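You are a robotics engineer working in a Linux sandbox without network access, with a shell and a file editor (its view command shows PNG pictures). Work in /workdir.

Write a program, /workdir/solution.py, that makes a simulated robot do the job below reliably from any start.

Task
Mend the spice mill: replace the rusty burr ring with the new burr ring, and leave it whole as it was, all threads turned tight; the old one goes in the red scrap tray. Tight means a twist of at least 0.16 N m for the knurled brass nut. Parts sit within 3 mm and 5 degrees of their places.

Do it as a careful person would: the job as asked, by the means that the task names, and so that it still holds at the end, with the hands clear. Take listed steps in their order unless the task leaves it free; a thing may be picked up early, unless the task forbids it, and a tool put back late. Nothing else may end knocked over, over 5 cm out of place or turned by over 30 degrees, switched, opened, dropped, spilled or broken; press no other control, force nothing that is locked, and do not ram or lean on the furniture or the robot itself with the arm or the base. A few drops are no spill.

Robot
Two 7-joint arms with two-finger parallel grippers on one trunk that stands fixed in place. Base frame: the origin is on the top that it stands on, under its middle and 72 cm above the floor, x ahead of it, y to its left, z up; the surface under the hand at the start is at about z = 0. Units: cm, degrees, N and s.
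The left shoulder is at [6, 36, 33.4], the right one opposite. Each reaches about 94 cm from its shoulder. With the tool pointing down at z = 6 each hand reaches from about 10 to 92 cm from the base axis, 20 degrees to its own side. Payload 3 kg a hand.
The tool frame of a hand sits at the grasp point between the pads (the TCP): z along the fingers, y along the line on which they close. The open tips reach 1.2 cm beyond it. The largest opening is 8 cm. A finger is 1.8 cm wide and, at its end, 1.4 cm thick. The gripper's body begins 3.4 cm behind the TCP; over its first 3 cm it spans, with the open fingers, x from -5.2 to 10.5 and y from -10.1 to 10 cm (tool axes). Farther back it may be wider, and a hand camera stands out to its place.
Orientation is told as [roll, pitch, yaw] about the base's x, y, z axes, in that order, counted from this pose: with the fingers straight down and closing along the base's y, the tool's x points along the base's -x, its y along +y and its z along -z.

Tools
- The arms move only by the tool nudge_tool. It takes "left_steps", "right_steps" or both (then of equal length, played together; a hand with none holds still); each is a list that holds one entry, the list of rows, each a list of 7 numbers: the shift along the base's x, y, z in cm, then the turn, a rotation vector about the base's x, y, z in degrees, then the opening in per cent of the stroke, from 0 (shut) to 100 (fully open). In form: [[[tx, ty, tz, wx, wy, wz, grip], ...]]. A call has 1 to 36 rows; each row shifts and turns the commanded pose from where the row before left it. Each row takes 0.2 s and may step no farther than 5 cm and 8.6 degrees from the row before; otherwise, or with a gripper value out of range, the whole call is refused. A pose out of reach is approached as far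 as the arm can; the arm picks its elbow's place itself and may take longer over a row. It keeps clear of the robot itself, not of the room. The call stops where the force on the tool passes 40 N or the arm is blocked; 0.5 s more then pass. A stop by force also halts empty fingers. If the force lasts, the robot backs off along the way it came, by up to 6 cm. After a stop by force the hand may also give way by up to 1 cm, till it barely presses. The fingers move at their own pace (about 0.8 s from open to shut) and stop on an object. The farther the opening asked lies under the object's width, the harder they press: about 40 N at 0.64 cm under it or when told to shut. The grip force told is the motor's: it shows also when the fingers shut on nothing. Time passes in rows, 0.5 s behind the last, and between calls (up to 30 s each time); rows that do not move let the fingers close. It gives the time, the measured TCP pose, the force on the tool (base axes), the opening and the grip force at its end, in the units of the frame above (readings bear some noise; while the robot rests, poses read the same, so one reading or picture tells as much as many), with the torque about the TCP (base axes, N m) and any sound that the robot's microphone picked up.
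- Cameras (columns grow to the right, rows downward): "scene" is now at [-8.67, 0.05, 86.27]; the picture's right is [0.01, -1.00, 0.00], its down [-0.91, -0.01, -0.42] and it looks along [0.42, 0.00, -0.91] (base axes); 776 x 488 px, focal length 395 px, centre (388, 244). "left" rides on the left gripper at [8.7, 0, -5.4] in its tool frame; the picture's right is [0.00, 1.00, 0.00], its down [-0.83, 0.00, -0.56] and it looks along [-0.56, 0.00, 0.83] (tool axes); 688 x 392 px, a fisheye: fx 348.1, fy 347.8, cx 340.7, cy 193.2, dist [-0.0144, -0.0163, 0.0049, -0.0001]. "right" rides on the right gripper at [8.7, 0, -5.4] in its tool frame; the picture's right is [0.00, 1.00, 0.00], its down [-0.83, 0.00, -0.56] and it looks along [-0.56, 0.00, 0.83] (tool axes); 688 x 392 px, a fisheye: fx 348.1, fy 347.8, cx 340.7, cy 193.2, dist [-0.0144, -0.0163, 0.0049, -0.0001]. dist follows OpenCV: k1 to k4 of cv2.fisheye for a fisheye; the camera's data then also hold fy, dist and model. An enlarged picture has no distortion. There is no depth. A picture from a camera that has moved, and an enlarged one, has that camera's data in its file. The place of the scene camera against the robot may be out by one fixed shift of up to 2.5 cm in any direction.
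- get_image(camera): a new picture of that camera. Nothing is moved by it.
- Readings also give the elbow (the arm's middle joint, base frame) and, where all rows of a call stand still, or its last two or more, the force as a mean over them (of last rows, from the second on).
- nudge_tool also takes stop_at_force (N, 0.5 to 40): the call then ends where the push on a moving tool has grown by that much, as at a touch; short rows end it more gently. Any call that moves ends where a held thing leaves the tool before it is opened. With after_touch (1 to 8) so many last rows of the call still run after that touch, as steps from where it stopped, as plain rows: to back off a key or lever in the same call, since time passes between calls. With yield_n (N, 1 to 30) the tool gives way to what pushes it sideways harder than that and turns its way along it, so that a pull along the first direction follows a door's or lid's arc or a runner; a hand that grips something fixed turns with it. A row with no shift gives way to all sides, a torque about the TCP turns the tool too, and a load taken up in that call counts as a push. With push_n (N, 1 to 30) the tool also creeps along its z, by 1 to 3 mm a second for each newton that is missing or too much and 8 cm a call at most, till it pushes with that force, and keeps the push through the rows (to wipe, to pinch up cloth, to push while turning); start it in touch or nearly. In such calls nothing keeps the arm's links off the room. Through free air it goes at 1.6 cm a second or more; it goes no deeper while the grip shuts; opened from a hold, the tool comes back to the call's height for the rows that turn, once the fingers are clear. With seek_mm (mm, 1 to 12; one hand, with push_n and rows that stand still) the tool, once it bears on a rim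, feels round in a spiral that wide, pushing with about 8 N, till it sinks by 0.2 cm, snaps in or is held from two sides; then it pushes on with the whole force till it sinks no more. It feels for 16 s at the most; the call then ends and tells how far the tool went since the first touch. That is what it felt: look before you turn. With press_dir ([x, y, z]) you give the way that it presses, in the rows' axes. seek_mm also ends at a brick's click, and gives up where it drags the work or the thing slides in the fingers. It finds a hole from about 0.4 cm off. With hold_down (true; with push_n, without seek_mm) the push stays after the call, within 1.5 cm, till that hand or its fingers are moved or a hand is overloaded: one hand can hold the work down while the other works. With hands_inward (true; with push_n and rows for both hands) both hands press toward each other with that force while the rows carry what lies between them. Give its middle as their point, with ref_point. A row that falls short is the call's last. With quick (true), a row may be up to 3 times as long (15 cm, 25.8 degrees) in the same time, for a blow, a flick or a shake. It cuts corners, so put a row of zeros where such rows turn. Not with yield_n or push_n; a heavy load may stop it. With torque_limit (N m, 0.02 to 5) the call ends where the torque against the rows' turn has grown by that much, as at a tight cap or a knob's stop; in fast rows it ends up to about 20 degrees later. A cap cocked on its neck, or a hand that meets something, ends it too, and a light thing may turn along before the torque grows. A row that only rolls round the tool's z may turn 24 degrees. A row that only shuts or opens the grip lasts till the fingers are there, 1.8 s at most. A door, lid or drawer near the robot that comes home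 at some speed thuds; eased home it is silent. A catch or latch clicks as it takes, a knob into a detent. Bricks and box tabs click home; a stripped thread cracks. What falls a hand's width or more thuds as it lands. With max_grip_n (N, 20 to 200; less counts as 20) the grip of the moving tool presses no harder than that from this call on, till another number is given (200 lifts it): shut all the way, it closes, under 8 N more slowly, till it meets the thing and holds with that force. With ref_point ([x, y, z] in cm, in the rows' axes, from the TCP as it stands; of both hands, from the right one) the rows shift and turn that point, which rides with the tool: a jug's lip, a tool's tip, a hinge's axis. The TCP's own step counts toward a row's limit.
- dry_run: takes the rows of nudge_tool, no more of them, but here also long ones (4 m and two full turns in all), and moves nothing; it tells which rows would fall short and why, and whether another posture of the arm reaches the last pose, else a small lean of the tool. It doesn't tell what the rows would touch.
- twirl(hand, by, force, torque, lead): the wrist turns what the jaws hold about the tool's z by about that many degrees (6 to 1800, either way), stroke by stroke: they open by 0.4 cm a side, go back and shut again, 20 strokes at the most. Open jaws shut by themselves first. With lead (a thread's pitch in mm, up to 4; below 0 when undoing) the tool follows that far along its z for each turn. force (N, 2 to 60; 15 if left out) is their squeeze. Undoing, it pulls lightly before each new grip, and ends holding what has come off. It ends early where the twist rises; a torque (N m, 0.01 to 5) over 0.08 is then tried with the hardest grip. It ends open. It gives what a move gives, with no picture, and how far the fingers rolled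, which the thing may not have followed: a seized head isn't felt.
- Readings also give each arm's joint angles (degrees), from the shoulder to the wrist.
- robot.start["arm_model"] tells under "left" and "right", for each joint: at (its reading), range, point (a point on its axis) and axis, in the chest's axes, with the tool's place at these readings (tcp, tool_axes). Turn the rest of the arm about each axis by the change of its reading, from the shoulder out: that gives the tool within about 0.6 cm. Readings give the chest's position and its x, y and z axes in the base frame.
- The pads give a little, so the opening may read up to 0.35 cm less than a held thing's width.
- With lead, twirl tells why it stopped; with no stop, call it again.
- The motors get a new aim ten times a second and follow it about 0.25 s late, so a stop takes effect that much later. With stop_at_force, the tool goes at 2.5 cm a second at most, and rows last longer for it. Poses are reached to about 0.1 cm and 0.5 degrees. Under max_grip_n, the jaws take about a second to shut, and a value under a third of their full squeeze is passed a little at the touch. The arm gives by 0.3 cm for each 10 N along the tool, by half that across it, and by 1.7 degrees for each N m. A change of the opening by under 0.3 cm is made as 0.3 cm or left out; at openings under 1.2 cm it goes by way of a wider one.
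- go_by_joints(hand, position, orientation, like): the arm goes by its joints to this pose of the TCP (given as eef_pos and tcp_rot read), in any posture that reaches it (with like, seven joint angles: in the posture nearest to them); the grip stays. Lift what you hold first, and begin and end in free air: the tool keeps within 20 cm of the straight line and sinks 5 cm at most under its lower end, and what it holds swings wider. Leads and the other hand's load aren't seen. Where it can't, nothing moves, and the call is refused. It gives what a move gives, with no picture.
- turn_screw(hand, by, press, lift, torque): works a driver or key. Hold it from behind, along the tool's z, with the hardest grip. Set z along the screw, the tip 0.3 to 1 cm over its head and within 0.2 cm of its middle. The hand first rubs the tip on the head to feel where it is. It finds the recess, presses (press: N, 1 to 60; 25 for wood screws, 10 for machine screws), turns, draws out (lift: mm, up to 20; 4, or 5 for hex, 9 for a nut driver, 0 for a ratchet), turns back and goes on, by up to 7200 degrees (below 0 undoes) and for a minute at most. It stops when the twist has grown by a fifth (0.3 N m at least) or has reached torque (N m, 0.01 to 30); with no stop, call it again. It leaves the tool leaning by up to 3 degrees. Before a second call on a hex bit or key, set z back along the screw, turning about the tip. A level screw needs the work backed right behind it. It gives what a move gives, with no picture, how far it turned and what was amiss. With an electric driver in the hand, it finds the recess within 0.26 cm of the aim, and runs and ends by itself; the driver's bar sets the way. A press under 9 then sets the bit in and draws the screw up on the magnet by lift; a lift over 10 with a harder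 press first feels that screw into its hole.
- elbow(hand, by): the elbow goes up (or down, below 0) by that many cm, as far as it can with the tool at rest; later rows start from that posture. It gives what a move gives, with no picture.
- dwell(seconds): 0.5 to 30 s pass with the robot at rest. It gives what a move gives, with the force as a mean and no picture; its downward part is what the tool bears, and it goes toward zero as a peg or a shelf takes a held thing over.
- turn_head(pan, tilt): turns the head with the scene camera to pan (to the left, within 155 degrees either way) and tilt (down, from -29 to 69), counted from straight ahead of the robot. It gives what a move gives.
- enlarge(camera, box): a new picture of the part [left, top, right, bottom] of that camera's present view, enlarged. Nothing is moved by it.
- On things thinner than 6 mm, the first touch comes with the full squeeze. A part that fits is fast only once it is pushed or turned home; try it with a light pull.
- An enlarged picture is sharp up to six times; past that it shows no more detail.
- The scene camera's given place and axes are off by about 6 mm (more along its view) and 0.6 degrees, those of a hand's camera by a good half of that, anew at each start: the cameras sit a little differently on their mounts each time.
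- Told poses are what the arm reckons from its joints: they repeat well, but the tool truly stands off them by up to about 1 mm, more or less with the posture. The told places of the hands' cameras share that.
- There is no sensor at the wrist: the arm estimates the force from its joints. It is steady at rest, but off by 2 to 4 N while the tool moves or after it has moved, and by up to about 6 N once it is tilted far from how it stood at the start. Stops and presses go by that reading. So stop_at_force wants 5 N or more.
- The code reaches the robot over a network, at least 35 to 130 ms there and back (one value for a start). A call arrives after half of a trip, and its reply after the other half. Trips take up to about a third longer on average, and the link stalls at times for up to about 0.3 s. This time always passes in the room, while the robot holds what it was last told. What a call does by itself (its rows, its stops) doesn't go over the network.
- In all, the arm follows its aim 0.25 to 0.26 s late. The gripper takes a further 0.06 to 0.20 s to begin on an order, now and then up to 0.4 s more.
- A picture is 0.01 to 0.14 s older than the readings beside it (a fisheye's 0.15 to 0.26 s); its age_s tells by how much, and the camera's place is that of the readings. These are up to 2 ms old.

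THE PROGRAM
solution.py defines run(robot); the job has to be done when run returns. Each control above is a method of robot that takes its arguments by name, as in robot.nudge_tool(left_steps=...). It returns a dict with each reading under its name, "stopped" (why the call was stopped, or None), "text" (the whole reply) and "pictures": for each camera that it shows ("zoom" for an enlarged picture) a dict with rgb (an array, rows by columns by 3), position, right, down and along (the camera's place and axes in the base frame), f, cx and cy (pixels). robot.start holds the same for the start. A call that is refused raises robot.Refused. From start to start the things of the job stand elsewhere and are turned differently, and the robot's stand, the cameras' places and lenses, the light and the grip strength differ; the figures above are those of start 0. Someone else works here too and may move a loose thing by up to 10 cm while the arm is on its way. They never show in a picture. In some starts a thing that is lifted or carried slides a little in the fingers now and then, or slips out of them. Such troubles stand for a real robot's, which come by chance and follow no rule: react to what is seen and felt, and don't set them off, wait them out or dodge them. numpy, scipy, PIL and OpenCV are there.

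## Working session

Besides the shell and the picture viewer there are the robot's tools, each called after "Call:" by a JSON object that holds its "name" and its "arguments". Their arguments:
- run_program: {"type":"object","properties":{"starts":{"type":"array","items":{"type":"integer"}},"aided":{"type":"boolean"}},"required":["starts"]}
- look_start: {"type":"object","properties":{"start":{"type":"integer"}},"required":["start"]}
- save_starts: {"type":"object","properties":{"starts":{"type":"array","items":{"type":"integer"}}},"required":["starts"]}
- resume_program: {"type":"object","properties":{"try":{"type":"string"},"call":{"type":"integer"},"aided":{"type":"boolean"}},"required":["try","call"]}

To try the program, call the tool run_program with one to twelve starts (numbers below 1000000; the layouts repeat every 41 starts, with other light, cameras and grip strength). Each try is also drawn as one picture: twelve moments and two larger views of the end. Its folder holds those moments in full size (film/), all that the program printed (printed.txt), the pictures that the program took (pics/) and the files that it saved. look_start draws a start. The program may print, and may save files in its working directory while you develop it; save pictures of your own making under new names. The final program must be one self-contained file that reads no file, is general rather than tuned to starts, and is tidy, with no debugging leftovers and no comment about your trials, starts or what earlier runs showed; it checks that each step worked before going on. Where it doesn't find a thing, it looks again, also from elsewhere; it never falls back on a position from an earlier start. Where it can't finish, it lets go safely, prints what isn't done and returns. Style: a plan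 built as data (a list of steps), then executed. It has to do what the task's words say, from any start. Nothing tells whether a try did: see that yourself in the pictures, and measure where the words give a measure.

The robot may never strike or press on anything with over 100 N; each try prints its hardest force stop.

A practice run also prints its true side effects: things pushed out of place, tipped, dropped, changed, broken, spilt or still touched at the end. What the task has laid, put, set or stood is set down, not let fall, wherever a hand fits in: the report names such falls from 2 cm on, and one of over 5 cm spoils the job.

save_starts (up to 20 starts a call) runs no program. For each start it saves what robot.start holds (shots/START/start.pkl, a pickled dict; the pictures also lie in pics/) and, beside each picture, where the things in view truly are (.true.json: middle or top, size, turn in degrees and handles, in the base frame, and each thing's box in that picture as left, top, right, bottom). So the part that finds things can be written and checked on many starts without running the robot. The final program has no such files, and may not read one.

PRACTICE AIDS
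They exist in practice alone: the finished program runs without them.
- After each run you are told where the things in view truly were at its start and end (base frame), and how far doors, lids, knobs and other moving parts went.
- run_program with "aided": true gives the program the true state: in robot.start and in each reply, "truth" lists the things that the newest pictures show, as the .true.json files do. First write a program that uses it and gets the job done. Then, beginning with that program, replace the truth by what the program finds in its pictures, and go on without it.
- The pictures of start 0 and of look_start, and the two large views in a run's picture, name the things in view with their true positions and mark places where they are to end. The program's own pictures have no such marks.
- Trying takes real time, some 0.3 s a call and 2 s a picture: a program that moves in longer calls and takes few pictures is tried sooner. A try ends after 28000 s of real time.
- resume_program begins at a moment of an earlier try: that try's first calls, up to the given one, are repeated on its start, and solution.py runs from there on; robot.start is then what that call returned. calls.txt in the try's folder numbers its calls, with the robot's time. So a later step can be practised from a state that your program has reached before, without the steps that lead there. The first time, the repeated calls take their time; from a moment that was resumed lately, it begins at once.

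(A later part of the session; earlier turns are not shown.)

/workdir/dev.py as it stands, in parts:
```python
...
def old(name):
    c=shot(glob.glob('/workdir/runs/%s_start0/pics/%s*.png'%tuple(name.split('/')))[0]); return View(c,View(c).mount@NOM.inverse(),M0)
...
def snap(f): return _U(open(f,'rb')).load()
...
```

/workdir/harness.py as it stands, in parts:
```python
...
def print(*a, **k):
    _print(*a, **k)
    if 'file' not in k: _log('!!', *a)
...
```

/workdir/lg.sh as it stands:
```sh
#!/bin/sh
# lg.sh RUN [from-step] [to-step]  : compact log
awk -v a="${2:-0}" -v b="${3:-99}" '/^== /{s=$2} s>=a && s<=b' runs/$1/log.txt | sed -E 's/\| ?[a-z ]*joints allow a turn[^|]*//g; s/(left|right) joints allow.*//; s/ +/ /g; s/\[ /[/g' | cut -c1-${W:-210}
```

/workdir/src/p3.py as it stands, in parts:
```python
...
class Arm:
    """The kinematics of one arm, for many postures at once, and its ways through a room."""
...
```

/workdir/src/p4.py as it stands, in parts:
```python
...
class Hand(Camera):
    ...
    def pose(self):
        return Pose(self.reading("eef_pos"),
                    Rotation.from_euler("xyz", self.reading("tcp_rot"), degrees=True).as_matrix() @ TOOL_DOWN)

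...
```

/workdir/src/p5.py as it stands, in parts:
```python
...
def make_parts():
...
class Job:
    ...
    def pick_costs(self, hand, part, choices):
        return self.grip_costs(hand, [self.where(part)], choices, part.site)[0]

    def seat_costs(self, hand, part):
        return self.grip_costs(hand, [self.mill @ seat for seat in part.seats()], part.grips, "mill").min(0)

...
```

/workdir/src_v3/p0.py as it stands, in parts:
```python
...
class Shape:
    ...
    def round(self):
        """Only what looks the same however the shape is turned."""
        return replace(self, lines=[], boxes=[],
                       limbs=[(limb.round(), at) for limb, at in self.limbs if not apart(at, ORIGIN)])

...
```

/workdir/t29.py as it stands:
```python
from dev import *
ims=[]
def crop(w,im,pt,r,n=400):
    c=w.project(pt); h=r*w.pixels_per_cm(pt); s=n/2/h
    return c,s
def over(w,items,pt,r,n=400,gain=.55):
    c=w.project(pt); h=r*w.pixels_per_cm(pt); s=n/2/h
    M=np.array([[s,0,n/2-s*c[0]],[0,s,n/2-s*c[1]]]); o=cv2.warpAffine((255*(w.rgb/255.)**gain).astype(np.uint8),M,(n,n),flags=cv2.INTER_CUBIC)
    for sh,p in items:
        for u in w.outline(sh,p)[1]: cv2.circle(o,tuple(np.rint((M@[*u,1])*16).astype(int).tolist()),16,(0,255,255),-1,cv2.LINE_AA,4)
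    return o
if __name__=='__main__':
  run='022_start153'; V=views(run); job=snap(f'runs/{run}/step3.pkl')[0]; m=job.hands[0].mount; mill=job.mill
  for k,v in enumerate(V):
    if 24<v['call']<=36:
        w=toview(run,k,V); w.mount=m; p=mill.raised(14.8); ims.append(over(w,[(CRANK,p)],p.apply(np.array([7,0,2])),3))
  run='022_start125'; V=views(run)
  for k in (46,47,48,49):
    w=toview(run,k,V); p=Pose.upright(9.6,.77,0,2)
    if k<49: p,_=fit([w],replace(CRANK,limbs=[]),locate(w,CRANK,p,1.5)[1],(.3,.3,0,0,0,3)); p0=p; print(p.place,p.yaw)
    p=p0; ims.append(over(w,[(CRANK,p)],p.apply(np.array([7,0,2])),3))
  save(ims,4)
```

```bash
cd /workdir; W=150 ./lg.sh 036_start132 7 7 | head -24; W=150 ./lg.sh 036_start134 7 7 | head -14; cat > ld.py <<'EOF'
from t29 import *
def load(run,f):
    job=snap(f'runs/{run}/{f}')[0]; old,job.parts=job.parts,make_parts()
    for n,p in job.parts.items():
        for k in ('pose','on_mill','fitted','astray','trail'): setattr(p,k,getattr(old[n],k))
    for h in job.hands: h.arm=Arm(job.link.readings,h.name)
    return job
EOF
cat > t55.py <<'EOF'
from ld import *
for run in ('036_start132','036_start134'):
    job=load(run,'step7.pkl'); part=job.parts['new ring']; print(part.pose.place,part.pose.yaw,job.worker.name)
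    for keep in (1,0):
        for h in job.hands:
            if not keep: h.arm.trunk=[h.arm.base]
            print(keep,h.name,'grips',np.sort(job.pick_costs(h,part,part.grips))[:4],'handles',np.sort(job.pick_costs(h,part,part.handles))[:4],'seat',job.seat_costs(h,part))
EOF
OMP_NUM_THREADS=1 python t55.py
```

```text
== 7 put the new ring in the mill calls 167
 truth green spi [35.4, 32.2, 8.6] -59.0; new burr [22.1, 19.2, 1.1] -22.0; brass hop [40.0, -11.1, 2.7] -153.0; steel cra [32.2, 3.9, 1.9] -120.0; kn
> bring right new ring 
> pick right new ring 
 #168 t437 cpu2.0 nudge r [17.51, -7.03, 12.89] [-0.2, 45.0, 36.7] F [-2.4, -3.2, -0.3] gap 6.01 
!! put the new ring in the mill: the right hand cannot get at the new ring
> bring right new ring 
> pick right new ring 
 #169 t438 nudge r [17.51, -7.03, 12.89] [-0.2, 45.0, 36.7] F [-2.5, -3.2, -0.3] gap 6.01 
!! put the new ring in the mill: the right hand cannot get at the new ring
> bring right new ring 
> pick right new ring 
 #170 t440 nudge r [17.51, -7.03, 12.89] [-0.2, 45.0, 36.7] F [-2.4, -3.3, -0.3] gap 6.01 
!! put the new ring in the mill: the right hand cannot get at the new ring
> bring right new ring 
> pick right new ring 
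 #171 t442 nudge r [17.51, -7.03, 12.89] [-0.2, 45.0, 36.7] F [-2.3, -3.1, -0.4] gap 6.01 
!! put the new ring in the mill: the right hand cannot get at the new ring
> bring right new ring 
> pick right new ring 
 #172 t444 nudge r [17.51, -7.03, 12.89] [-0.2, 45.0, 36.7] F [-2.4, -3.1, -0.3] gap 6.01 
!! put the new ring in the mill: the right hand cannot get at the new ring
> bring right new ring 
> pick right new ring 
== 7 put the new ring in the mill calls 201
 truth green spi [19.7, 4.8, 8.6] -48.0; new burr [20.8, 17.7, 1.1] -165.0; brass hop [34.0, -2.0, 2.7] -96.0; steel cra [35.9, -10.2, 1.2] 28.0^90; k
> bring right new ring 
> pick right new ring 
 #202 t661 cpu2.1 nudge r [12.98, -16.5, 12.95] [0.0, 44.9, 46.9] F [0.6, -1.1, -1.7] gap 6.04 
!! put the new ring in the mill: the right hand cannot get at the new ring
> bring right new ring 
> pick right new ring 
 #203 t663 nudge r [12.98, -16.5, 12.95] [0.0, 44.9, 46.9] F [0.6, -1.1, -1.8] gap 6.04 
!! put the new ring in the mill: the right hand cannot get at the new ring
> bring right new ring 
> pick right new ring 
 #204 t664 nudge r [12.98, -16.5, 12.95] [0.0, 44.9, 46.9] F [0.5, -1.1, -1.7] gap 6.04 
!! put the new ring in the mill: the right hand cannot get at the new ring
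[22.492 18.989  0.   ] -21.952483062759235 right
1 left grips [inf inf inf inf] handles [inf inf inf inf] seat [1.25  1.057 0.709 0.471 0.741 1.307 1.25  1.057 0.709 0.471 0.741 1.307]
1 right grips [inf inf inf inf] handles [inf inf inf inf] seat [2.182 1.565 0.887 0.483 0.905 1.451 2.182 1.565 0.887 0.483 0.905 1.451]
0 left grips [inf inf inf inf] handles [inf inf inf inf] seat [1.25  1.057 0.709 0.471 0.741 1.307 1.25  1.057 0.709 0.471 0.741 1.307]
0 right grips [inf inf inf inf] handles [inf inf inf inf] seat [2.182 1.565 0.887 0.483 0.905 1.451 2.182 1.565 0.887 0.483 0.905 1.451]
[21.216 17.8    0.   ] 14.47785241108871 right
1 left grips [inf inf inf inf] handles [inf inf inf inf] seat [0.412 0.896 1.603 2.796 1.567 0.962 0.412 0.896 1.603 2.796 1.567 0.962]
1 right grips [inf inf inf inf] handles [inf inf inf inf] seat [0.116 0.089 0.071 0.06  0.055 0.054 0.116 0.089 0.071 0.06  0.055 0.054]
0 left grips [inf inf inf inf] handles [inf inf inf inf] seat [0.412 0.896 1.603 2.796 1.567 0.962 0.412 0.896 1.603 2.796 1.567 0.962]
0 right grips [inf inf inf inf] handles [inf inf inf inf] seat [0.116 0.089 0.071 0.06  0.055 0.054 0.116 0.089 0.071 0.06  0.055 0.054]
```

```bash
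cd /workdir; cat > t55.py <<'EOF'
from ld import *
for run in ('036_start132','036_start134'):
    job=load(run,'step7.pkl'); part=job.parts['new ring']; print('leaflet',job.leaflet.place,job.leaflet.yaw,'walls',[(p.place,round(p.yaw)) for _,p in job.walls])
    for n,p in job.parts.items(): print(n,p.pose.place,round(p.pose.lean),p.on_mill,p.trail)
EOF
OMP_NUM_THREADS=1 python t55.py; W=150 ./lg.sh 036_start132 3 3 | grep -A14 'FORCED' | grep -v 'evidence\|nudge'; W=150 ./lg.sh 036_start134 3 4 | grep -A14 'FORCED' | grep -v 'evidence\|nudge'
```

```text
leaflet [59. 21.  0.] -99.0 walls [(array([ -0.491, -63.345,   0.   ]), -90), (array([78.863, -0.611,  0.   ]), 0), (array([ 0.732, 94.417,  0.   ]), 90)]
new ring [22.492 18.989  0.   ] 0 False []
rusty ring [17.519 -6.968  0.4  ] 0 False []
hopper [ 40.056 -11.118   0.   ] 0 False []
crank [33.976  7.038  0.   ] 0 False []
nut [21.828 17.731  1.35 ] 90 False [Pose(place=array([35.413, 32.145, 26.13 ]), axes=array([[-0.847,  0.531, -0.002],
       [-0.531, -0.847,  0.003],
       [ 0.   ,  0.004,  1.   ]]))]
leaflet [52. 23.  0.] -78.0 walls [(array([  0. , -63.5,   0. ]), -90), (array([68.,  0.,  0.]), 0), (array([ 0. , 93.5,  0. ]), 90)]
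new ring [21.216 17.8    0.   ] 0 False []
rusty ring [ 12.946 -16.475   0.4  ] 0 False []
hopper [33.997 -1.99   0.   ] 0 False []
crank [19.107  9.818  1.287] 82 False [Pose(place=array([19.73,  4.82, 23.9 ]), axes=array([[ 0.695,  0.719,  0.   ],
       [-0.719,  0.695,  0.   ],
       [ 0.   ,  0.   ,  1.   ]]))]
nut [ 40.016 -14.056   0.   ] 0 False []
!! FORCED DROP lift nut from [35.4 32.1 26.1]
 #66 get_image scene
 truth green spi [35.4, 32.2, 8.6] -59.0; new burr [22.1, 19.2, 1.1] -22.0; brass hop [35.4, 32.2, 11.7] -59.0; steel cra [37.3, 28.9, 16.4] -59.0^5; 
!! unscrew the nut: the nut has slipped out of the fingers
> recover nut
> hunt nut (35.41 32.15 26.13|-147.9^0.2) 
 #68 get_image right
> identify nut 
 locate (35.41 32.15 0.00|-0.0^0.0) r15 -> (50.68 38.77 -0.01|-0.0^0.0) q 0.58
 locate_tipped lean 90 r15 -> (21.83 17.73 1.35|73.7^90.0) q 0.71
 locate_tipped lean 180 r15 -> (50.39 35.49 1.69|-0.0^0.0) q 0.40
!! FORCED DROP lift nut from [20. 5.2 26.3]
 #67 get_image scene
 truth green spi [20.0, 5.2, 8.6] -68.0; new burr [20.8, 17.7, 1.1] -165.0; brass hop [19.9, 5.2, 11.7] -68.0; steel cra [21.3, 1.6, 16.4] -68.0^5; kn
!! unscrew the nut: the nut has slipped out of the fingers
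> recover nut
> hunt nut (19.96 5.25 26.28|-125.8^0.1) 
 #69 get_image right
> identify nut 
 locate (19.96 5.25 0.00|-0.0^0.0) r15 -> (10.26 8.00 -0.04|-0.0^0.0) q 0.56
 locate_tipped lean 90 r15 -> (8.77 7.49 1.35|-13.7^90.0) q 0.65
 locate_tipped lean 180 r15 -> (22.54 16.07 1.71|-0.0^0.0) q 0.42
--
!! FORCED DROP lift crank from [19.7 4.8 23.9]
 #134 get_image scene
 truth green spi [19.7, 4.8, 8.6] -48.0; new burr [20.8, 17.7, 1.1] -165.0; brass hop [19.7, 4.8, 11.7] -49.0; steel cra [35.9, -10.2, 1.2] 28.0^90; k
!! take off the crank: the crank has slipped out of the fingers
> recover crank
> hunt crank (19.73 4.82 23.90|-46.0^0.0) 
 #137 get_image right
> identify crank 
 locate (19.73 4.82 0.00|-0.0^0.0) r15 -> (12.77 -10.13 0.03|-33.9^0.0) q 0.40
 locate_tipped lean 82 r15 -> (8.95 -11.81 1.08|45.5^73.0) q 0.39
 locate_tipped lean 82 r15 -> (31.54 -12.01 1.27|7.5^80.3) q 0.40
```

```bash
cd /workdir; F='evidence\|enlarge\|get_image\|fit (\|gap [0-9.]* *$'; W=170 ./lg.sh 036_start133 7 7 | grep -A42 'FORCED' | grep -v "$F" | cut -c1-170; echo; W=260 ./lg.sh 036_start135 4 4 | grep -A40 'FORCED' | grep -v "$F"|head -30; echo; grep -n 'truth\|^==\|!!' runs/036_start136/log.txt | cut -c1-70
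```

```text
!! FORCED DROP put new ring from [28.7 -14.5 13. ]
 truth green spi [28.8, -14.4, 8.6] -71.0; new burr [28.8, -14.5, 10.1] -70.0; brass hop [45.9, 28.0, 2.7] -30.0; steel cra [46.5, 12.9, 1.9] 0.0; knurled b [30.9, 4.0, 1
!! put the new ring in the mill: the new ring has slipped out of the fingers
> recover new ring
> hunt new ring (28.71 -14.54 13.04|109.0^0.1) 
> identify new ring 
 locate (28.71 -14.54 0.00|-0.0^0.0) r15 -> (31.43 -18.82 -0.01|-34.0^0.0) q 0.33
 locate_tipped lean 90 r15 -> (29.45 -20.19 2.12|89.2^90.0) q 0.47
 locate_tipped lean 180 r15 -> (30.83 -19.25 2.24|-0.0^0.0) q 0.33
 -> (29.45 -20.19 2.12|89.2^90.0) lean 90 way 89 q 0.47
 locate (28.82 -14.51 9.50|109.0^0.0) r0.8 -> (28.77 -14.56 9.02|36.8^0.0) q 0.77

!! FORCED DROP lift crank from [35.1 -12.6 21.4]
 truth green spi [35.1, -12.6, 8.6] -49.0; new burr [51.7, -27.2, 1.1] -22.0; brass hop [35.1, -12.6, 11.7] -49.0; steel cra [37.7, -15.6, 17.0] -50.0^12; knurled b [19.1, -11.0, 1.0] -180.0; rusty bur [35.0, -12.6, 10.1] -49.0; scrap [45.6, -47.9, 0.4] -10.0;
!! take off the crank: the crank has slipped out of the fingers
> recover crank
> hunt crank (35.05 -12.61 21.41|-49.8^0.3) 
> identify crank 
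 locate (35.05 -12.61 0.00|-0.0^0.0) r15 -> (48.24 -24.10 0.05|-36.0^0.0) q 0.45
 locate_tipped lean 82 r15 -> (51.74 -30.63 1.28|158.1^83.6) q 0.48
 locate_tipped lean 82 r15 -> (41.67 -18.30 1.23|-52.1^79.5) q 0.55

1:== 0 raise the hands calls 0
2:   truth green spi [22.0, -14.7, 8.6] -92.0; new burr  [27.8, -28.4,
14:== 1 find the mill, the new ring and the tray calls 10
15:   truth green spi [22.0, -14.7, 8.6] -92.0; new burr  [27.8, -28.4
26:== 2 measure the mill calls 20
27:   truth green spi [22.0, -14.7, 8.6] -92.0; new burr  [27.8, -28.4
53:== 3 unscrew the nut calls 38
54:   truth green spi [22.0, -14.7, 8.6] -92.0; new burr  [27.8, -28.4
68:keys ['stopped', 'text', 'time', 'chest position', 'chest axes', 'h
103:== 4 take off the crank calls 77
104:   truth green spi [22.0, -14.7, 8.6] -92.0; new burr  [27.8, -28.
137:== 5 take off the hopper calls 101
138:   truth green spi [22.0, -14.7, 8.6] -92.0; new burr  [27.8, -28.
174:== 6 put the rusty ring in the scrap tray calls 128
175:   truth green spi [22.0, -14.7, 8.6] -92.0; new burr  [27.8, -28.
193:!! FORCED DROP lift rusty ring from [ 21.9 -14.7  14.4]
195:   truth green spi [22.0, -14.7, 8.6] -92.0; new burr  [27.8, -28.
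196:!! put the rusty ring in the scrap tray: the rusty ring has slippe
274:== 7 put the new ring in the mill calls 178
275:   truth green spi [22.0, -14.7, 8.6] -92.0; new burr  [27.8, -28.
317:== 8 put the hopper back calls 208
318:   truth green spi [22.0, -14.7, 8.6] -92.0; new burr  [22.0, -14.
358:!! FORCED DROP put hopper from [ 22.  -14.7  13.5]
360:   truth green spi [22.0, -14.7, 8.6] -92.0; new burr  [22.0, -14.
361:!! put the hopper back: the hopper has slipped out of the fingers
437:== 9 put the crank back calls 270
438:   truth green spi [22.0, -14.7, 8.6] -92.0; new burr  [22.0, -14.
482:== 10 screw the nut on tight calls 302
483:   truth green spi [22.0, -14.7, 8.6] -92.0; new burr  [22.0, -14.
513:!! FORCED DROP put nut from [ 22.  -14.7  20.5]
515:   truth green spi [22.0, -14.7, 8.6] -92.0; new burr  [22.0, -14.
516:!! screw the nut on tight: the nut has slipped out of the fingers
609:== 11 take the hands away calls 371
610:   truth green spi [21.9, -14.6, 8.6] -33.0; new burr  [22.0, -14.
614:   truth green spi [21.9, -14.6, 8.6] -33.0; new burr  [22.0, -14.
615:!! done 968.1
```

```bash
cd /workdir; F='evidence\|enlarge\|get_image\|fit (\|locate_tipped'; c(){ sed -E 's/ +/ /g; s/\{.stop_at_force.: 7.0\}/f/; s/F \[[^]]*\]//; s/q \[[^]]*\]//; s/\(left hand\)|\(right hand\)//' | cut -c1-${1:-130}; }; sed -n 516,608p runs/036_start136/log.txt | grep -v "$F" | c 170 | grep -v 'nudge.*gap [0-9.]* *$\|go_by' ; echo ======; W=170 ./lg.sh 036_start133 7 7 | grep -A62 'FORCED' | tail -50 | grep -v "$F" | c| grep -v 'nudge.*gap [0-9.]* *$\|go_by'; echo =====;  W=170 ./lg.sh 036_start135 4 4 | grep -A62 'FORCED' | tail -50| grep -v "$F" | c | head -28
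```

```text
!! screw the nut on tight: the nut has slipped out of the fingers
> recover nut
> hunt nut (22.00 -14.70 20.47|-92.0^0.4) 
> identify nut 
 locate (22.00 -14.70 0.00|-0.0^0.0) r15 -> (17.27 -4.74 0.01|-0.0^0.0) q 0.47
 -> (21.64 -19.18 1.38|-176.9^90.0) lean 90 way -177 q 0.52
 locate (21.97 -14.74 16.80|-92.0^0.0) r0.8 -> (21.99 -14.71 16.75|-92.0^0.0) q 0.81
> bring left nut 
> pick left nut 
 locate (21.97 -14.74 0.00|-91.7^0.0) r3 -> (21.98 -14.76 0.08|-91.4^0.0) q 0.62
 match 0.86
 #341 t757 twirl l {'by': -1080} [21.77, -14.69, 18.35] [-0.1, -0.1, 27.9]  gap 2.71 fingers rolled: -511.0 | strokes: 6 | stopped: it has come off its thread and is stil
> check_hold left
 locate_held (21.79 -14.66 26.70|177.9^0.1) -> (21.89 -14.62 27.14|177.9^0.1) q 0.82
 hold: tcp in part (0.09 0.05 0.96|-150.0^0.0) tilt 0.0
> check_hold left
 locate_held (22.00 -14.74 26.21|-91.6^0.1) -> (21.99 -14.74 26.20|-91.6^0.1) q 0.79
 hold: tcp in part (0.10 0.05 0.97|-150.0^0.0) tilt 0.0
 locate (21.97 -14.74 0.00|-91.7^0.0) r3 -> (21.88 -14.62 0.00|-91.7^0.0) q 0.69
> insert left (21.97 -14.74 16.20|-91.7^0.0)
> check_hold left
 locate_held (21.94 -14.76 18.65|-91.6^0.1) -> (21.92 -14.65 18.59|-91.6^0.1) q 0.77
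 hold: tcp in part (0.21 0.07 1.03|-150.0^0.0) tilt 0.0
 #356 t783 nudge l f [22.05, -14.93, 18.19] [0.2, -0.3, 118.4]  gap 2.71 stopped in row 5 : the force on the tool changed by as much as was asked; the commanded pose now 
 #357 t789 nudge l {'push_n': 8, 'seek_mm': 3} [21.97, -14.8, 17.79] [0.1, 0.3, 115.0]  gap 2.61 the left tool went since the first touch: [-0.09, 0.15, -0.41] | stopped 
> tighten left nut
 #361 t854 twirl l {'by': 1080} [21.91, -14.66, 18.06] [-0.4, 0.1, 94.5]  gap 4.16 fingers rolled: 920.0 | strokes: 6
 #364 t917 twirl l {'by': 1080} [21.91, -14.59, 17.75] [-0.3, -0.4, 63.9]  gap 3.96 fingers rolled: 930.0 | strokes: 6
 #367 t956 twirl l {'by': 1080} [21.91, -14.61, 17.89] [0.0, 0.6, 122.5]  gap 3.99 fingers rolled: 326.0 | strokes: 4 | stopped: the twist at the wrist rose to the torque
> check_seat left nut
 locate (21.97 -14.74 16.20|-91.7^0.0) r0.5 -> (21.98 -14.71 16.36|-91.7^0.0) q 0.79
======
 -> (29.45 -20.19 2.12|89.2^90.0) lean 90 way 89 q 0.47
 locate (28.82 -14.51 9.50|109.0^0.0) r0.8 -> (28.77 -14.56 9.02|36.8^0.0) q 0.77
> bring left new ring 
> pick left new ring 
 locate (28.82 -14.51 0.00|-70.9^0.0) r3 -> (28.71 -14.43 -0.00|-70.9^0.0) q 0.51
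 match 0.75
> check_hold left
 locate_held (28.74 -14.53 19.06|36.9^0.5) -> (28.74 -14.53 19.05|35.6^0.5) q 0.67
 hold: tcp in part (-0.00 0.00 2.51|-66.2^45.0) tilt 45.0
> check_hold left
=====
 -> (44.31 -21.09 1.21|-66.1^78.7) lean 79 way 33 q 0.53
 locate (35.05 -12.64 15.50|-49.8^0.0) r0.8 -> (35.18 -12.72 15.57|-52.5^0.0) q 0.55
> pick left crank 
 #101 t376 cpu29.0 nudge l [35.02, -12.58, 26.23] [0.0, 0.3, -25.8]  gap 4.38 
 #102 t377 go_by l [35.14, -12.73, 27.0] [-0.1, 0.2, -28.5]  gap 4.38  d1 
 locate (35.05 -12.64 0.00|-49.8^0.0) r3 -> (35.05 -12.64 0.03|-49.8^0.0) q 0.65
 #105 t383 nudge l f [35.2, -12.78, 17.9] [0.1, -0.2, -28.4]  gap 4.38 
 match 0.42
 #108 t386 nudge l f [35.11, -12.68, 16.92] [0.1, -0.1, -30.4]  gap 4.38 
```

```bash
cd /workdir; F='evidence\|enlarge\|get_image\|fit (\|locate_tipped'; c(){ sed -E 's/ +/ /g; s/\{.stop_at_force.: 7.0\}/f/; s/F \[[^]]*\]//; s/q \[[^]]*\]//; s/\(left hand\)|\(right hand\)//' | cut -c1-${1:-130}; };  W=170 ./lg.sh 036_start135 4 4 | grep -A22 '#108 ' | grep -v "$F" | c; echo ====; W=170 ./lg.sh 036_start134 3 4 | grep -A92 'FORCED DROP lift nut' | grep -v "$F" | c 170| grep -v 'nudge.*gap [0-9.]* *$\|go_by' | head -32; echo =====; W=170 ./lg.sh 036_start138 3 4 | grep -A14 'FORCED' | grep -v "$F" | c 150| grep -v 'nudge.*gap [0-9.]* *$\|go_by'
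```

```text
 #108 t386 nudge l f [35.11, -12.68, 16.92] [0.1, -0.1, -30.4]  gap 4.38 
 #109 t387 nudge l [35.11, -12.67, 16.92] [0.2, -0.1, -30.4]  gap 2.38 
 #110 t389 nudge l [35.12, -12.63, 27.04] [0.2, -0.1, -30.4]  gap 2.38 
> check_hold left
 locate_held (35.11 -12.63 25.59|-54.4^0.2) -> (35.11 -12.63 25.90|-54.3^10.0) q 0.80
 hold: tcp in part (-0.17 -0.08 1.08|24.2^10.0) tilt -10.0
> park left
!! take off the crank: there is no place for the crank
> park left
!! take off the crank: there is no place for the crank
> park left
!! take off the crank: there is no place for the crank
> park left
!! take off the crank: there is no place for the crank
> park left
!! take off the crank: there is no place for the crank
> park left
!! take off the crank: there is no place for the crank
> park left
!! take off the crank: there is no place for the crank
!! NOT DONE at take off the crank
> park left
====
!! FORCED DROP lift nut from [20. 5.2 26.3]
 truth green spi [20.0, 5.2, 8.6] -68.0; new burr [20.8, 17.7, 1.1] -165.0; brass hop [19.9, 5.2, 11.7] -68.0; steel cra [21.3, 1.6, 16.4] -68.0^5; knurled b [20.0, 5.2, 
!! unscrew the nut: the nut has slipped out of the fingers
> recover nut
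> hunt nut (19.96 5.25 26.28|-125.8^0.1) 
> identify nut 
 locate (19.96 5.25 0.00|-0.0^0.0) r15 -> (10.26 8.00 -0.04|-0.0^0.0) q 0.56
 -> (8.77 7.49 1.35|-13.7^90.0) lean 90 way -14 q 0.65
 locate (19.98 5.24 16.80|-125.8^0.0) r0.8 -> (20.03 5.25 16.74|-125.8^0.0) q 0.79
> pick right nut 
 locate (19.98 5.24 0.00|-68.0^0.0) r3 -> (19.97 5.24 -0.00|-66.7^0.0) q 0.62
 match 0.84
 #81 t405 twirl r {'by': -1080} [19.74, 4.96, 18.39] [0.0, -0.2, -105.7]  gap 4.15 fingers rolled: -801.0 | strokes: 6
 #84 t434 twirl r {'by': -999.0} [19.6, 4.39, 18.61] [0.1, -0.1, -105.6]  gap 2.57 fingers rolled: -240.0 | strokes: 3 | stopped: it has come off its t
> check_hold right
 locate_held (19.51 4.37 26.72|-45.6^0.1) -> (19.60 4.69 26.83|-45.6^0.1) q 0.81
 hold: tcp in part (0.16 -0.29 1.29|-60.0^0.0) tilt -0.0
> park right
> check_hold right
 locate_held (40.00 -13.97 9.98|-120.0^0.2) -> (40.01 -13.99 9.99|-120.0^0.2) q 0.84
 hold: tcp in part (0.15 -0.30 1.28|-60.0^0.0) tilt 0.0
> set_down right (40.00 -14.00 0.00|-120.0^0.0)
 locate (40.00 -14.00 0.00|-120.0^0.0) r3 -> (40.02 -14.06 -0.11|-120.0^0.0) q 0.78
== 4 take off the crank calls 100
 truth green spi [19.7, 4.8, 8.6] -48.0; new burr [20.8, 17.7, 1.1] -165.0; brass hop [19.7, 4.8, 11.7] -50.0; steel cra [22.3, 1.9, 16.4] -48.0^5; knurled b [40.0, -14.1
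> pick right crank 
 locate (19.98 5.24 0.00|-68.0^0.0) r3 -> (19.76 4.86 0.07|-46.5^0.0) q 0.52
!! take off the crank: the mill has been moved
> gauge right
 locate (19.76 4.86 0.00|-46.5^0.0) r3 -> (19.74 4.83 0.10|-46.0^0.0) q 0.52
=====
!! FORCED DROP lift nut from [28.1 -2.7 26.2]
 truth green spi [28.2, -2.7, 8.6] -61.0; new burr [17.8, -27.2, 1.1] 179.0; brass hop [28.2, -2.7, 11.7] -61.0; steel cra [30.0, -6.1, 16.4] -61.0^5;
!! unscrew the nut: the nut has slipped out of the fingers
> recover nut
> hunt nut (28.14 -2.69 26.21|-167.2^0.2) 
> identify nut 
 locate (28.14 -2.69 0.00|-0.0^0.0) r15 -> (33.71 -5.55 0.05|-0.0^0.0) q 0.27
--
!! FORCED DROP lift crank from [28.1 -2.7 20.3]
 truth green spi [28.2, -2.7, 8.6] -61.0; new burr [17.8, -27.2, 1.1] 179.0; brass hop [28.1, -2.6, 11.7] -61.0; steel cra [40.9, -28.9, 2.3] 94.0; kn
!! take off the crank: the crank has slipped out of the fingers
> recover crank
> hunt crank (28.15 -2.72 20.25|-60.8^0.1) 
> identify crank 
 locate (28.15 -2.72 0.00|-0.0^0.0) r15 -> (32.19 -12.39 -0.04|131.1^0.0) q 0.15
```

```bash
cd /workdir; F='evidence\|enlarge\|get_image\|fit (\|locate_tipped'; c(){ sed -E 's/ +/ /g; s/\{.stop_at_force.: 7.0\}/f/; s/F \[[^]]*\]//; s/q \[[^]]*\]//; s/\(left hand\)|\(right hand\)//' | cut -c1-${1:-130}; };  W=250 ./lg.sh 036_start139 3 9 | grep '^!!\|truth\|^ -> \|twirl\|> pick\|hold: \|^== \|r0.8' | c 215 | sed -E 's/green spi/M/; s/new burr/N/; s/brass hop/H/; s/steel cra/C/; s/knurled b/K/; s/rusty bur/R/' | head -120
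```

```text
== 3 unscrew the nut calls 38
 truth M [31.5, -20.8, 8.6] 2.0; N [30.7, -37.4, 1.1] 49.0; H [31.5, -20.8, 11.7] 2.0; C [35.2, -20.6, 16.7] 2.0; K [31.5, -20.8, 17.1] 2.0; R [31.5, -20.8, 10.1] 2.0; 
> pick left nut 
keys ['stopped', 'text', 'time', 'chest position', 'chest axes', 'head pan, tilt', 'fingers rolled', 'strokes', 'truth', 'pictures']
 #50 t143 twirl l {'by': -1080} [31.48, -20.86, 18.13] [0.4, 0.3, 62.1]  gap 4.16 fingers rolled: -1020.0 | strokes: 6
 #53 t208 twirl l {'by': -780.0} [31.49, -20.8, 18.36] [0.0, 0.5, 62.7]  gap 4.07 fingers rolled: -720.0 | strokes: 5
 #56 t252 twirl l {'by': -240} [31.49, -20.82, 18.32] [-0.1, 0.4, -57.9]  gap 4.07 fingers rolled: -240.0 | strokes: 5
 #61 t276 twirl l {'by': -240} [31.46, -20.86, 18.86] [-0.3, -0.1, 2.4]  gap 2.56 fingers rolled: -240.0 | strokes: 3 | stopped: it has come off its thread and is still held
!! FORCED DROP lift nut from [31.4 -20.9 22.4]
 truth M [31.5, -20.8, 8.6] 2.0; N [30.7, -37.4, 1.1] 49.0; H [31.5, -20.8, 11.7] 2.0; C [35.3, -20.7, 16.4] 2.0^5; K [31.5, -20.8, 17.7] 70.0; R [31.5, -20.8, 10.1] 2.
!! unscrew the nut: the nut has slipped out of the fingers
 -> (46.53 -21.44 1.38|-86.0^90.0) lean 90 way -86 q 0.44
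 locate (31.51 -20.82 16.80|-117.6^0.0) r0.8 -> (31.34 -20.86 16.93|-117.6^0.0) q 0.83
> pick left nut 
 #83 t365 twirl l {'by': -1080} [31.58, -20.72, 18.38] [-0.5, 0.1, 31.5]  gap 2.74 fingers rolled: -391.0 | strokes: 6 | stopped: it has come off its thread and is still held
 hold: tcp in part (-0.05 0.07 1.05|120.0^0.0) tilt -0.0
 hold: tcp in part (-0.04 0.06 1.06|120.0^0.0) tilt 0.0
== 4 take off the crank calls 99
 truth M [31.6, -20.7, 8.6] 18.0; N [30.7, -37.4, 1.1] 49.0; H [31.6, -20.7, 11.7] 16.0; C [35.2, -19.5, 16.4] 18.0^5; K [16.0, -10.9, 1.0] 130.0; R [31.6, -20.7, 10.1]
> pick left crank 
!! take off the crank: the mill has been moved
> pick left crank 
!! FORCED DROP lift crank from [31.6 -20.8 18.2]
 truth M [31.6, -20.7, 8.6] 18.0; N [30.7, -37.4, 1.1] 49.0; H [31.5, -20.7, 11.7] 16.0; C [45.0, -22.9, 1.2] 131.0^90; K [16.0, -10.9, 1.0] 130.0; R [31.6, -20.7, 10.1
!! take off the crank: the crank has slipped out of the fingers
 -> (45.72 -26.92 1.35|140.6^86.4) lean 86 way 43 q 0.76
 locate (31.58 -20.73 15.50|20.6^0.0) r0.8 -> (30.36 -19.80 16.06|-3.9^0.0) q 0.39
== 5 take off the hopper calls 135
 truth M [31.6, -20.7, 8.6] 18.0; N [30.7, -37.4, 1.1] 49.0; H [31.5, -20.7, 11.7] 16.0; C [45.0, -22.9, 1.2] 131.0^90; K [16.0, -10.9, 1.0] 130.0; R [31.6, -20.7, 10.1
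> pick left hopper 
!! take off the hopper: the hopper has slipped out of the fingers
 -> (42.45 -28.78 2.86|129.0^90.0) lean 90 way 129 q 0.40
 locate (31.58 -20.73 9.50|20.1^0.0) r0.8 -> (31.59 -20.75 8.93|20.1^0.0) q 0.81
> pick left hopper 
 hold: tcp in part (0.02 -0.01 5.25|-30.0^0.0) tilt -0.0
 hold: tcp in part (0.01 -0.01 5.26|-30.0^0.0) tilt -0.0
== 6 put the rusty ring in the scrap tray calls 172
 truth M [31.6, -20.7, 8.6] 18.0; N [30.7, -37.4, 1.1] 49.0; H [19.0, 1.0, 2.7] -8.0; C [45.0, -22.9, 1.2] 131.0^90; K [16.0, -10.9, 1.0] 130.0; R [31.6, -20.7, 10.1] 1
> pick left rusty ring 
 hold: tcp in part (0.01 -0.02 2.56|-49.7^45.0) tilt 45.0
 hold: tcp in part (0.01 -0.03 2.59|-49.9^45.0) tilt 45.0
> pick right rusty ring 
!! put the rusty ring in the scrap tray: the arm has no clear way
> pick right rusty ring 
!! put the rusty ring in the scrap tray: the rusty ring is not between the fingers
 -> (46.55 18.55 -0.15|2.0^0.0) lean 0 way 0 q 0.75
> pick right rusty ring 
 -> (46.54 18.56 -0.09|1.6^0.0) lean 0 way 0 q 0.67
!! put the rusty ring in the scrap tray: the rusty ring has slipped out of the fingers
 -> (46.58 18.62 -0.10|-4.5^0.0) lean 0 way 0 q 0.76
> pick left rusty ring 
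 -> (46.63 18.44 -0.08|-4.0^0.0) lean 0 way 0 q 0.75
 hold: tcp in part (-0.01 -0.03 2.47|-97.4^0.0) tilt 0.0
!! put the rusty ring in the scrap tray: the rusty ring has slid in the fingers
 hold: tcp in part (-0.01 0.00 3.03|-105.0^1.0) tilt 1.0
> pick right rusty ring 
 hold: tcp in part (-0.05 -0.02 2.49|-10.0^45.0) tilt 45.0
!! put the rusty ring in the scrap tray: the rusty ring has slipped out of the fingers
 -> (39.96 -36.60 -0.15|11.5^0.0) lean 0 way 0 q 0.80
> pick right rusty ring 
 -> (40.03 -36.55 -0.06|12.5^0.0) lean 0 way 0 q 0.72
 hold: tcp in part (0.01 -0.04 2.35|-22.4^22.0) tilt 22.0
 hold: tcp in part (0.01 -0.04 2.35|-22.6^22.0) tilt 22.0
== 7 put the new ring in the mill calls 320
 truth M [31.6, -20.7, 8.6] 18.0; N [30.7, -37.4, 1.1] 49.0; H [19.0, 1.0, 2.7] -8.0; C [45.0, -22.9, 1.2] 131.0^90; K [16.0, -10.9, 1.0] 130.0; R [44.9, -47.6, 1.5] -1
> pick right new ring 
 hold: tcp in part (-0.02 0.02 2.41|-67.0^45.0) tilt 45.0
 hold: tcp in part (-0.04 0.11 2.36|-74.4^45.0) tilt 45.0
> pick left new ring 
 hold: tcp in part (0.00 0.03 2.48|127.3^45.0) tilt 45.0
 hold: tcp in part (-0.00 0.03 2.47|127.5^45.0) tilt 45.0
!! FORCED DROP put new ring from [31.5 -20.7 15.5]
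 truth M [31.6, -20.7, 8.6] 18.0; N [31.6, -20.7, 10.1] -163.0; H [19.0, 1.0, 2.7] -8.0; C [45.0, -22.9, 1.2] 131.0^90; K [16.0, -10.9, 1.0] 130.0; R [44.9, -47.6, 1.5]
!! put the new ring in the mill: the new ring has slipped out of the fingers
 -> (17.56 -10.50 2.07|-112.3^90.0) lean 90 way -112 q 0.40
 locate (31.58 -20.73 9.50|-162.9^0.0) r0.8 -> (31.45 -20.66 8.99|145.6^0.0) q 0.71
> pick left new ring 
 hold: tcp in part (0.03 -0.03 2.56|125.2^45.0) tilt 45.0
 hold: tcp in part (0.03 -0.03 2.57|120.3^45.0) tilt 45.0
 hold: tcp in part (0.01 -0.04 2.61|114.7^45.0) tilt 45.0
!! put the new ring in the mill: the new ring does not go home
 hold: tcp in part (0.03 -0.03 2.56|114.0^45.0) tilt 45.0
!! put the new ring in the mill: the new ring has slid in the fingers
 hold: tcp in part (0.03 -0.03 2.54|107.2^45.0) tilt 45.0
> pick left new ring 
 hold: tcp in part (0.01 -0.01 2.48|67.8^45.0) tilt 45.0
!! Trying another posture: the arm has no clear way
 hold: tcp in part (0.01 -0.00 2.49|71.5^45.0) tilt 45.0
 hold: tcp in part (0.02 -0.00 2.51|71.4^45.0) tilt 45.0
== 8 put the hopper back calls 473
 truth M [31.6, -20.7, 8.6] 18.0; N [31.6, -20.7, 10.1] 17.0; H [19.0, 1.0, 2.7] -8.0; C [45.0, -22.9, 1.2] 131.0^90; K [16.0, -10.9, 1.0] 130.0; R [44.9, -47.6, 1.5] -
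> pick left hopper 
 hold: tcp in part (-0.03 0.02 5.36|-30.0^0.0) tilt -0.0
 hold: tcp in part (-0.03 0.01 5.36|-30.0^0.0) tilt -0.0
 hold: tcp in part (-0.03 0.01 5.36|-30.0^0.0) tilt -0.0
== 9 put the crank back calls 503
 truth M [31.6, -20.7, 8.6] 18.0; N [31.6, -20.7, 10.1] 17.0; H [31.5, -20.7, 11.7] 9.0; C [45.0, -22.9, 1.2] 131.0^90; K [16.0, -10.9, 1.0] 130.0; R [44.9, -47.6, 1.5]
> pick right crank 
 -> (45.94 -26.82 1.35|57.4^89.3) lean 89 way 40 q 0.70
!! put the crank back: the crank has slid in the fingers
 hold: tcp in part (7.50 0.25 1.55|-90.8^73.8) tilt -73.6
 -> (10.51 8.44 1.30|-124.0^89.5) lean 90 way -148 q 0.76
> pick right crank 
 -> (10.49 8.44 1.31|-124.5^89.5) lean 90 way -148 q 0.76
!! put the crank back: the crank has slid in the fingers
 hold: tcp in part (7.35 -0.36 3.92|-91.1^33.7) tilt -32.3
!! put the crank back: the crank is not where it was
 -> (38.82 21.98 1.41|138.3^88.6) lean 91 way 175 q 0.71
> pick left crank 
!! put the crank back: the arm has no clear way
 -> (38.53 22.17 1.19|-107.0^81.0) lean 81 way 180 q 0.52
> pick left crank 
!! put the crank back: the arm has no clear way
 -> (38.52 22.16 1.19|-109.6^80.8) lean 81 way 180 q 0.51
> pick left crank 
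!! put the crank back: the arm has no clear way
 -> (38.79 21.99 1.38|147.1^89.0) lean 91 way 175 q 0.72
> pick left crank 
!! put the crank back: the arm has no clear way
 -> (38.57 22.14 1.22|-111.2^81.3) lean 81 way 179 q 0.51
```

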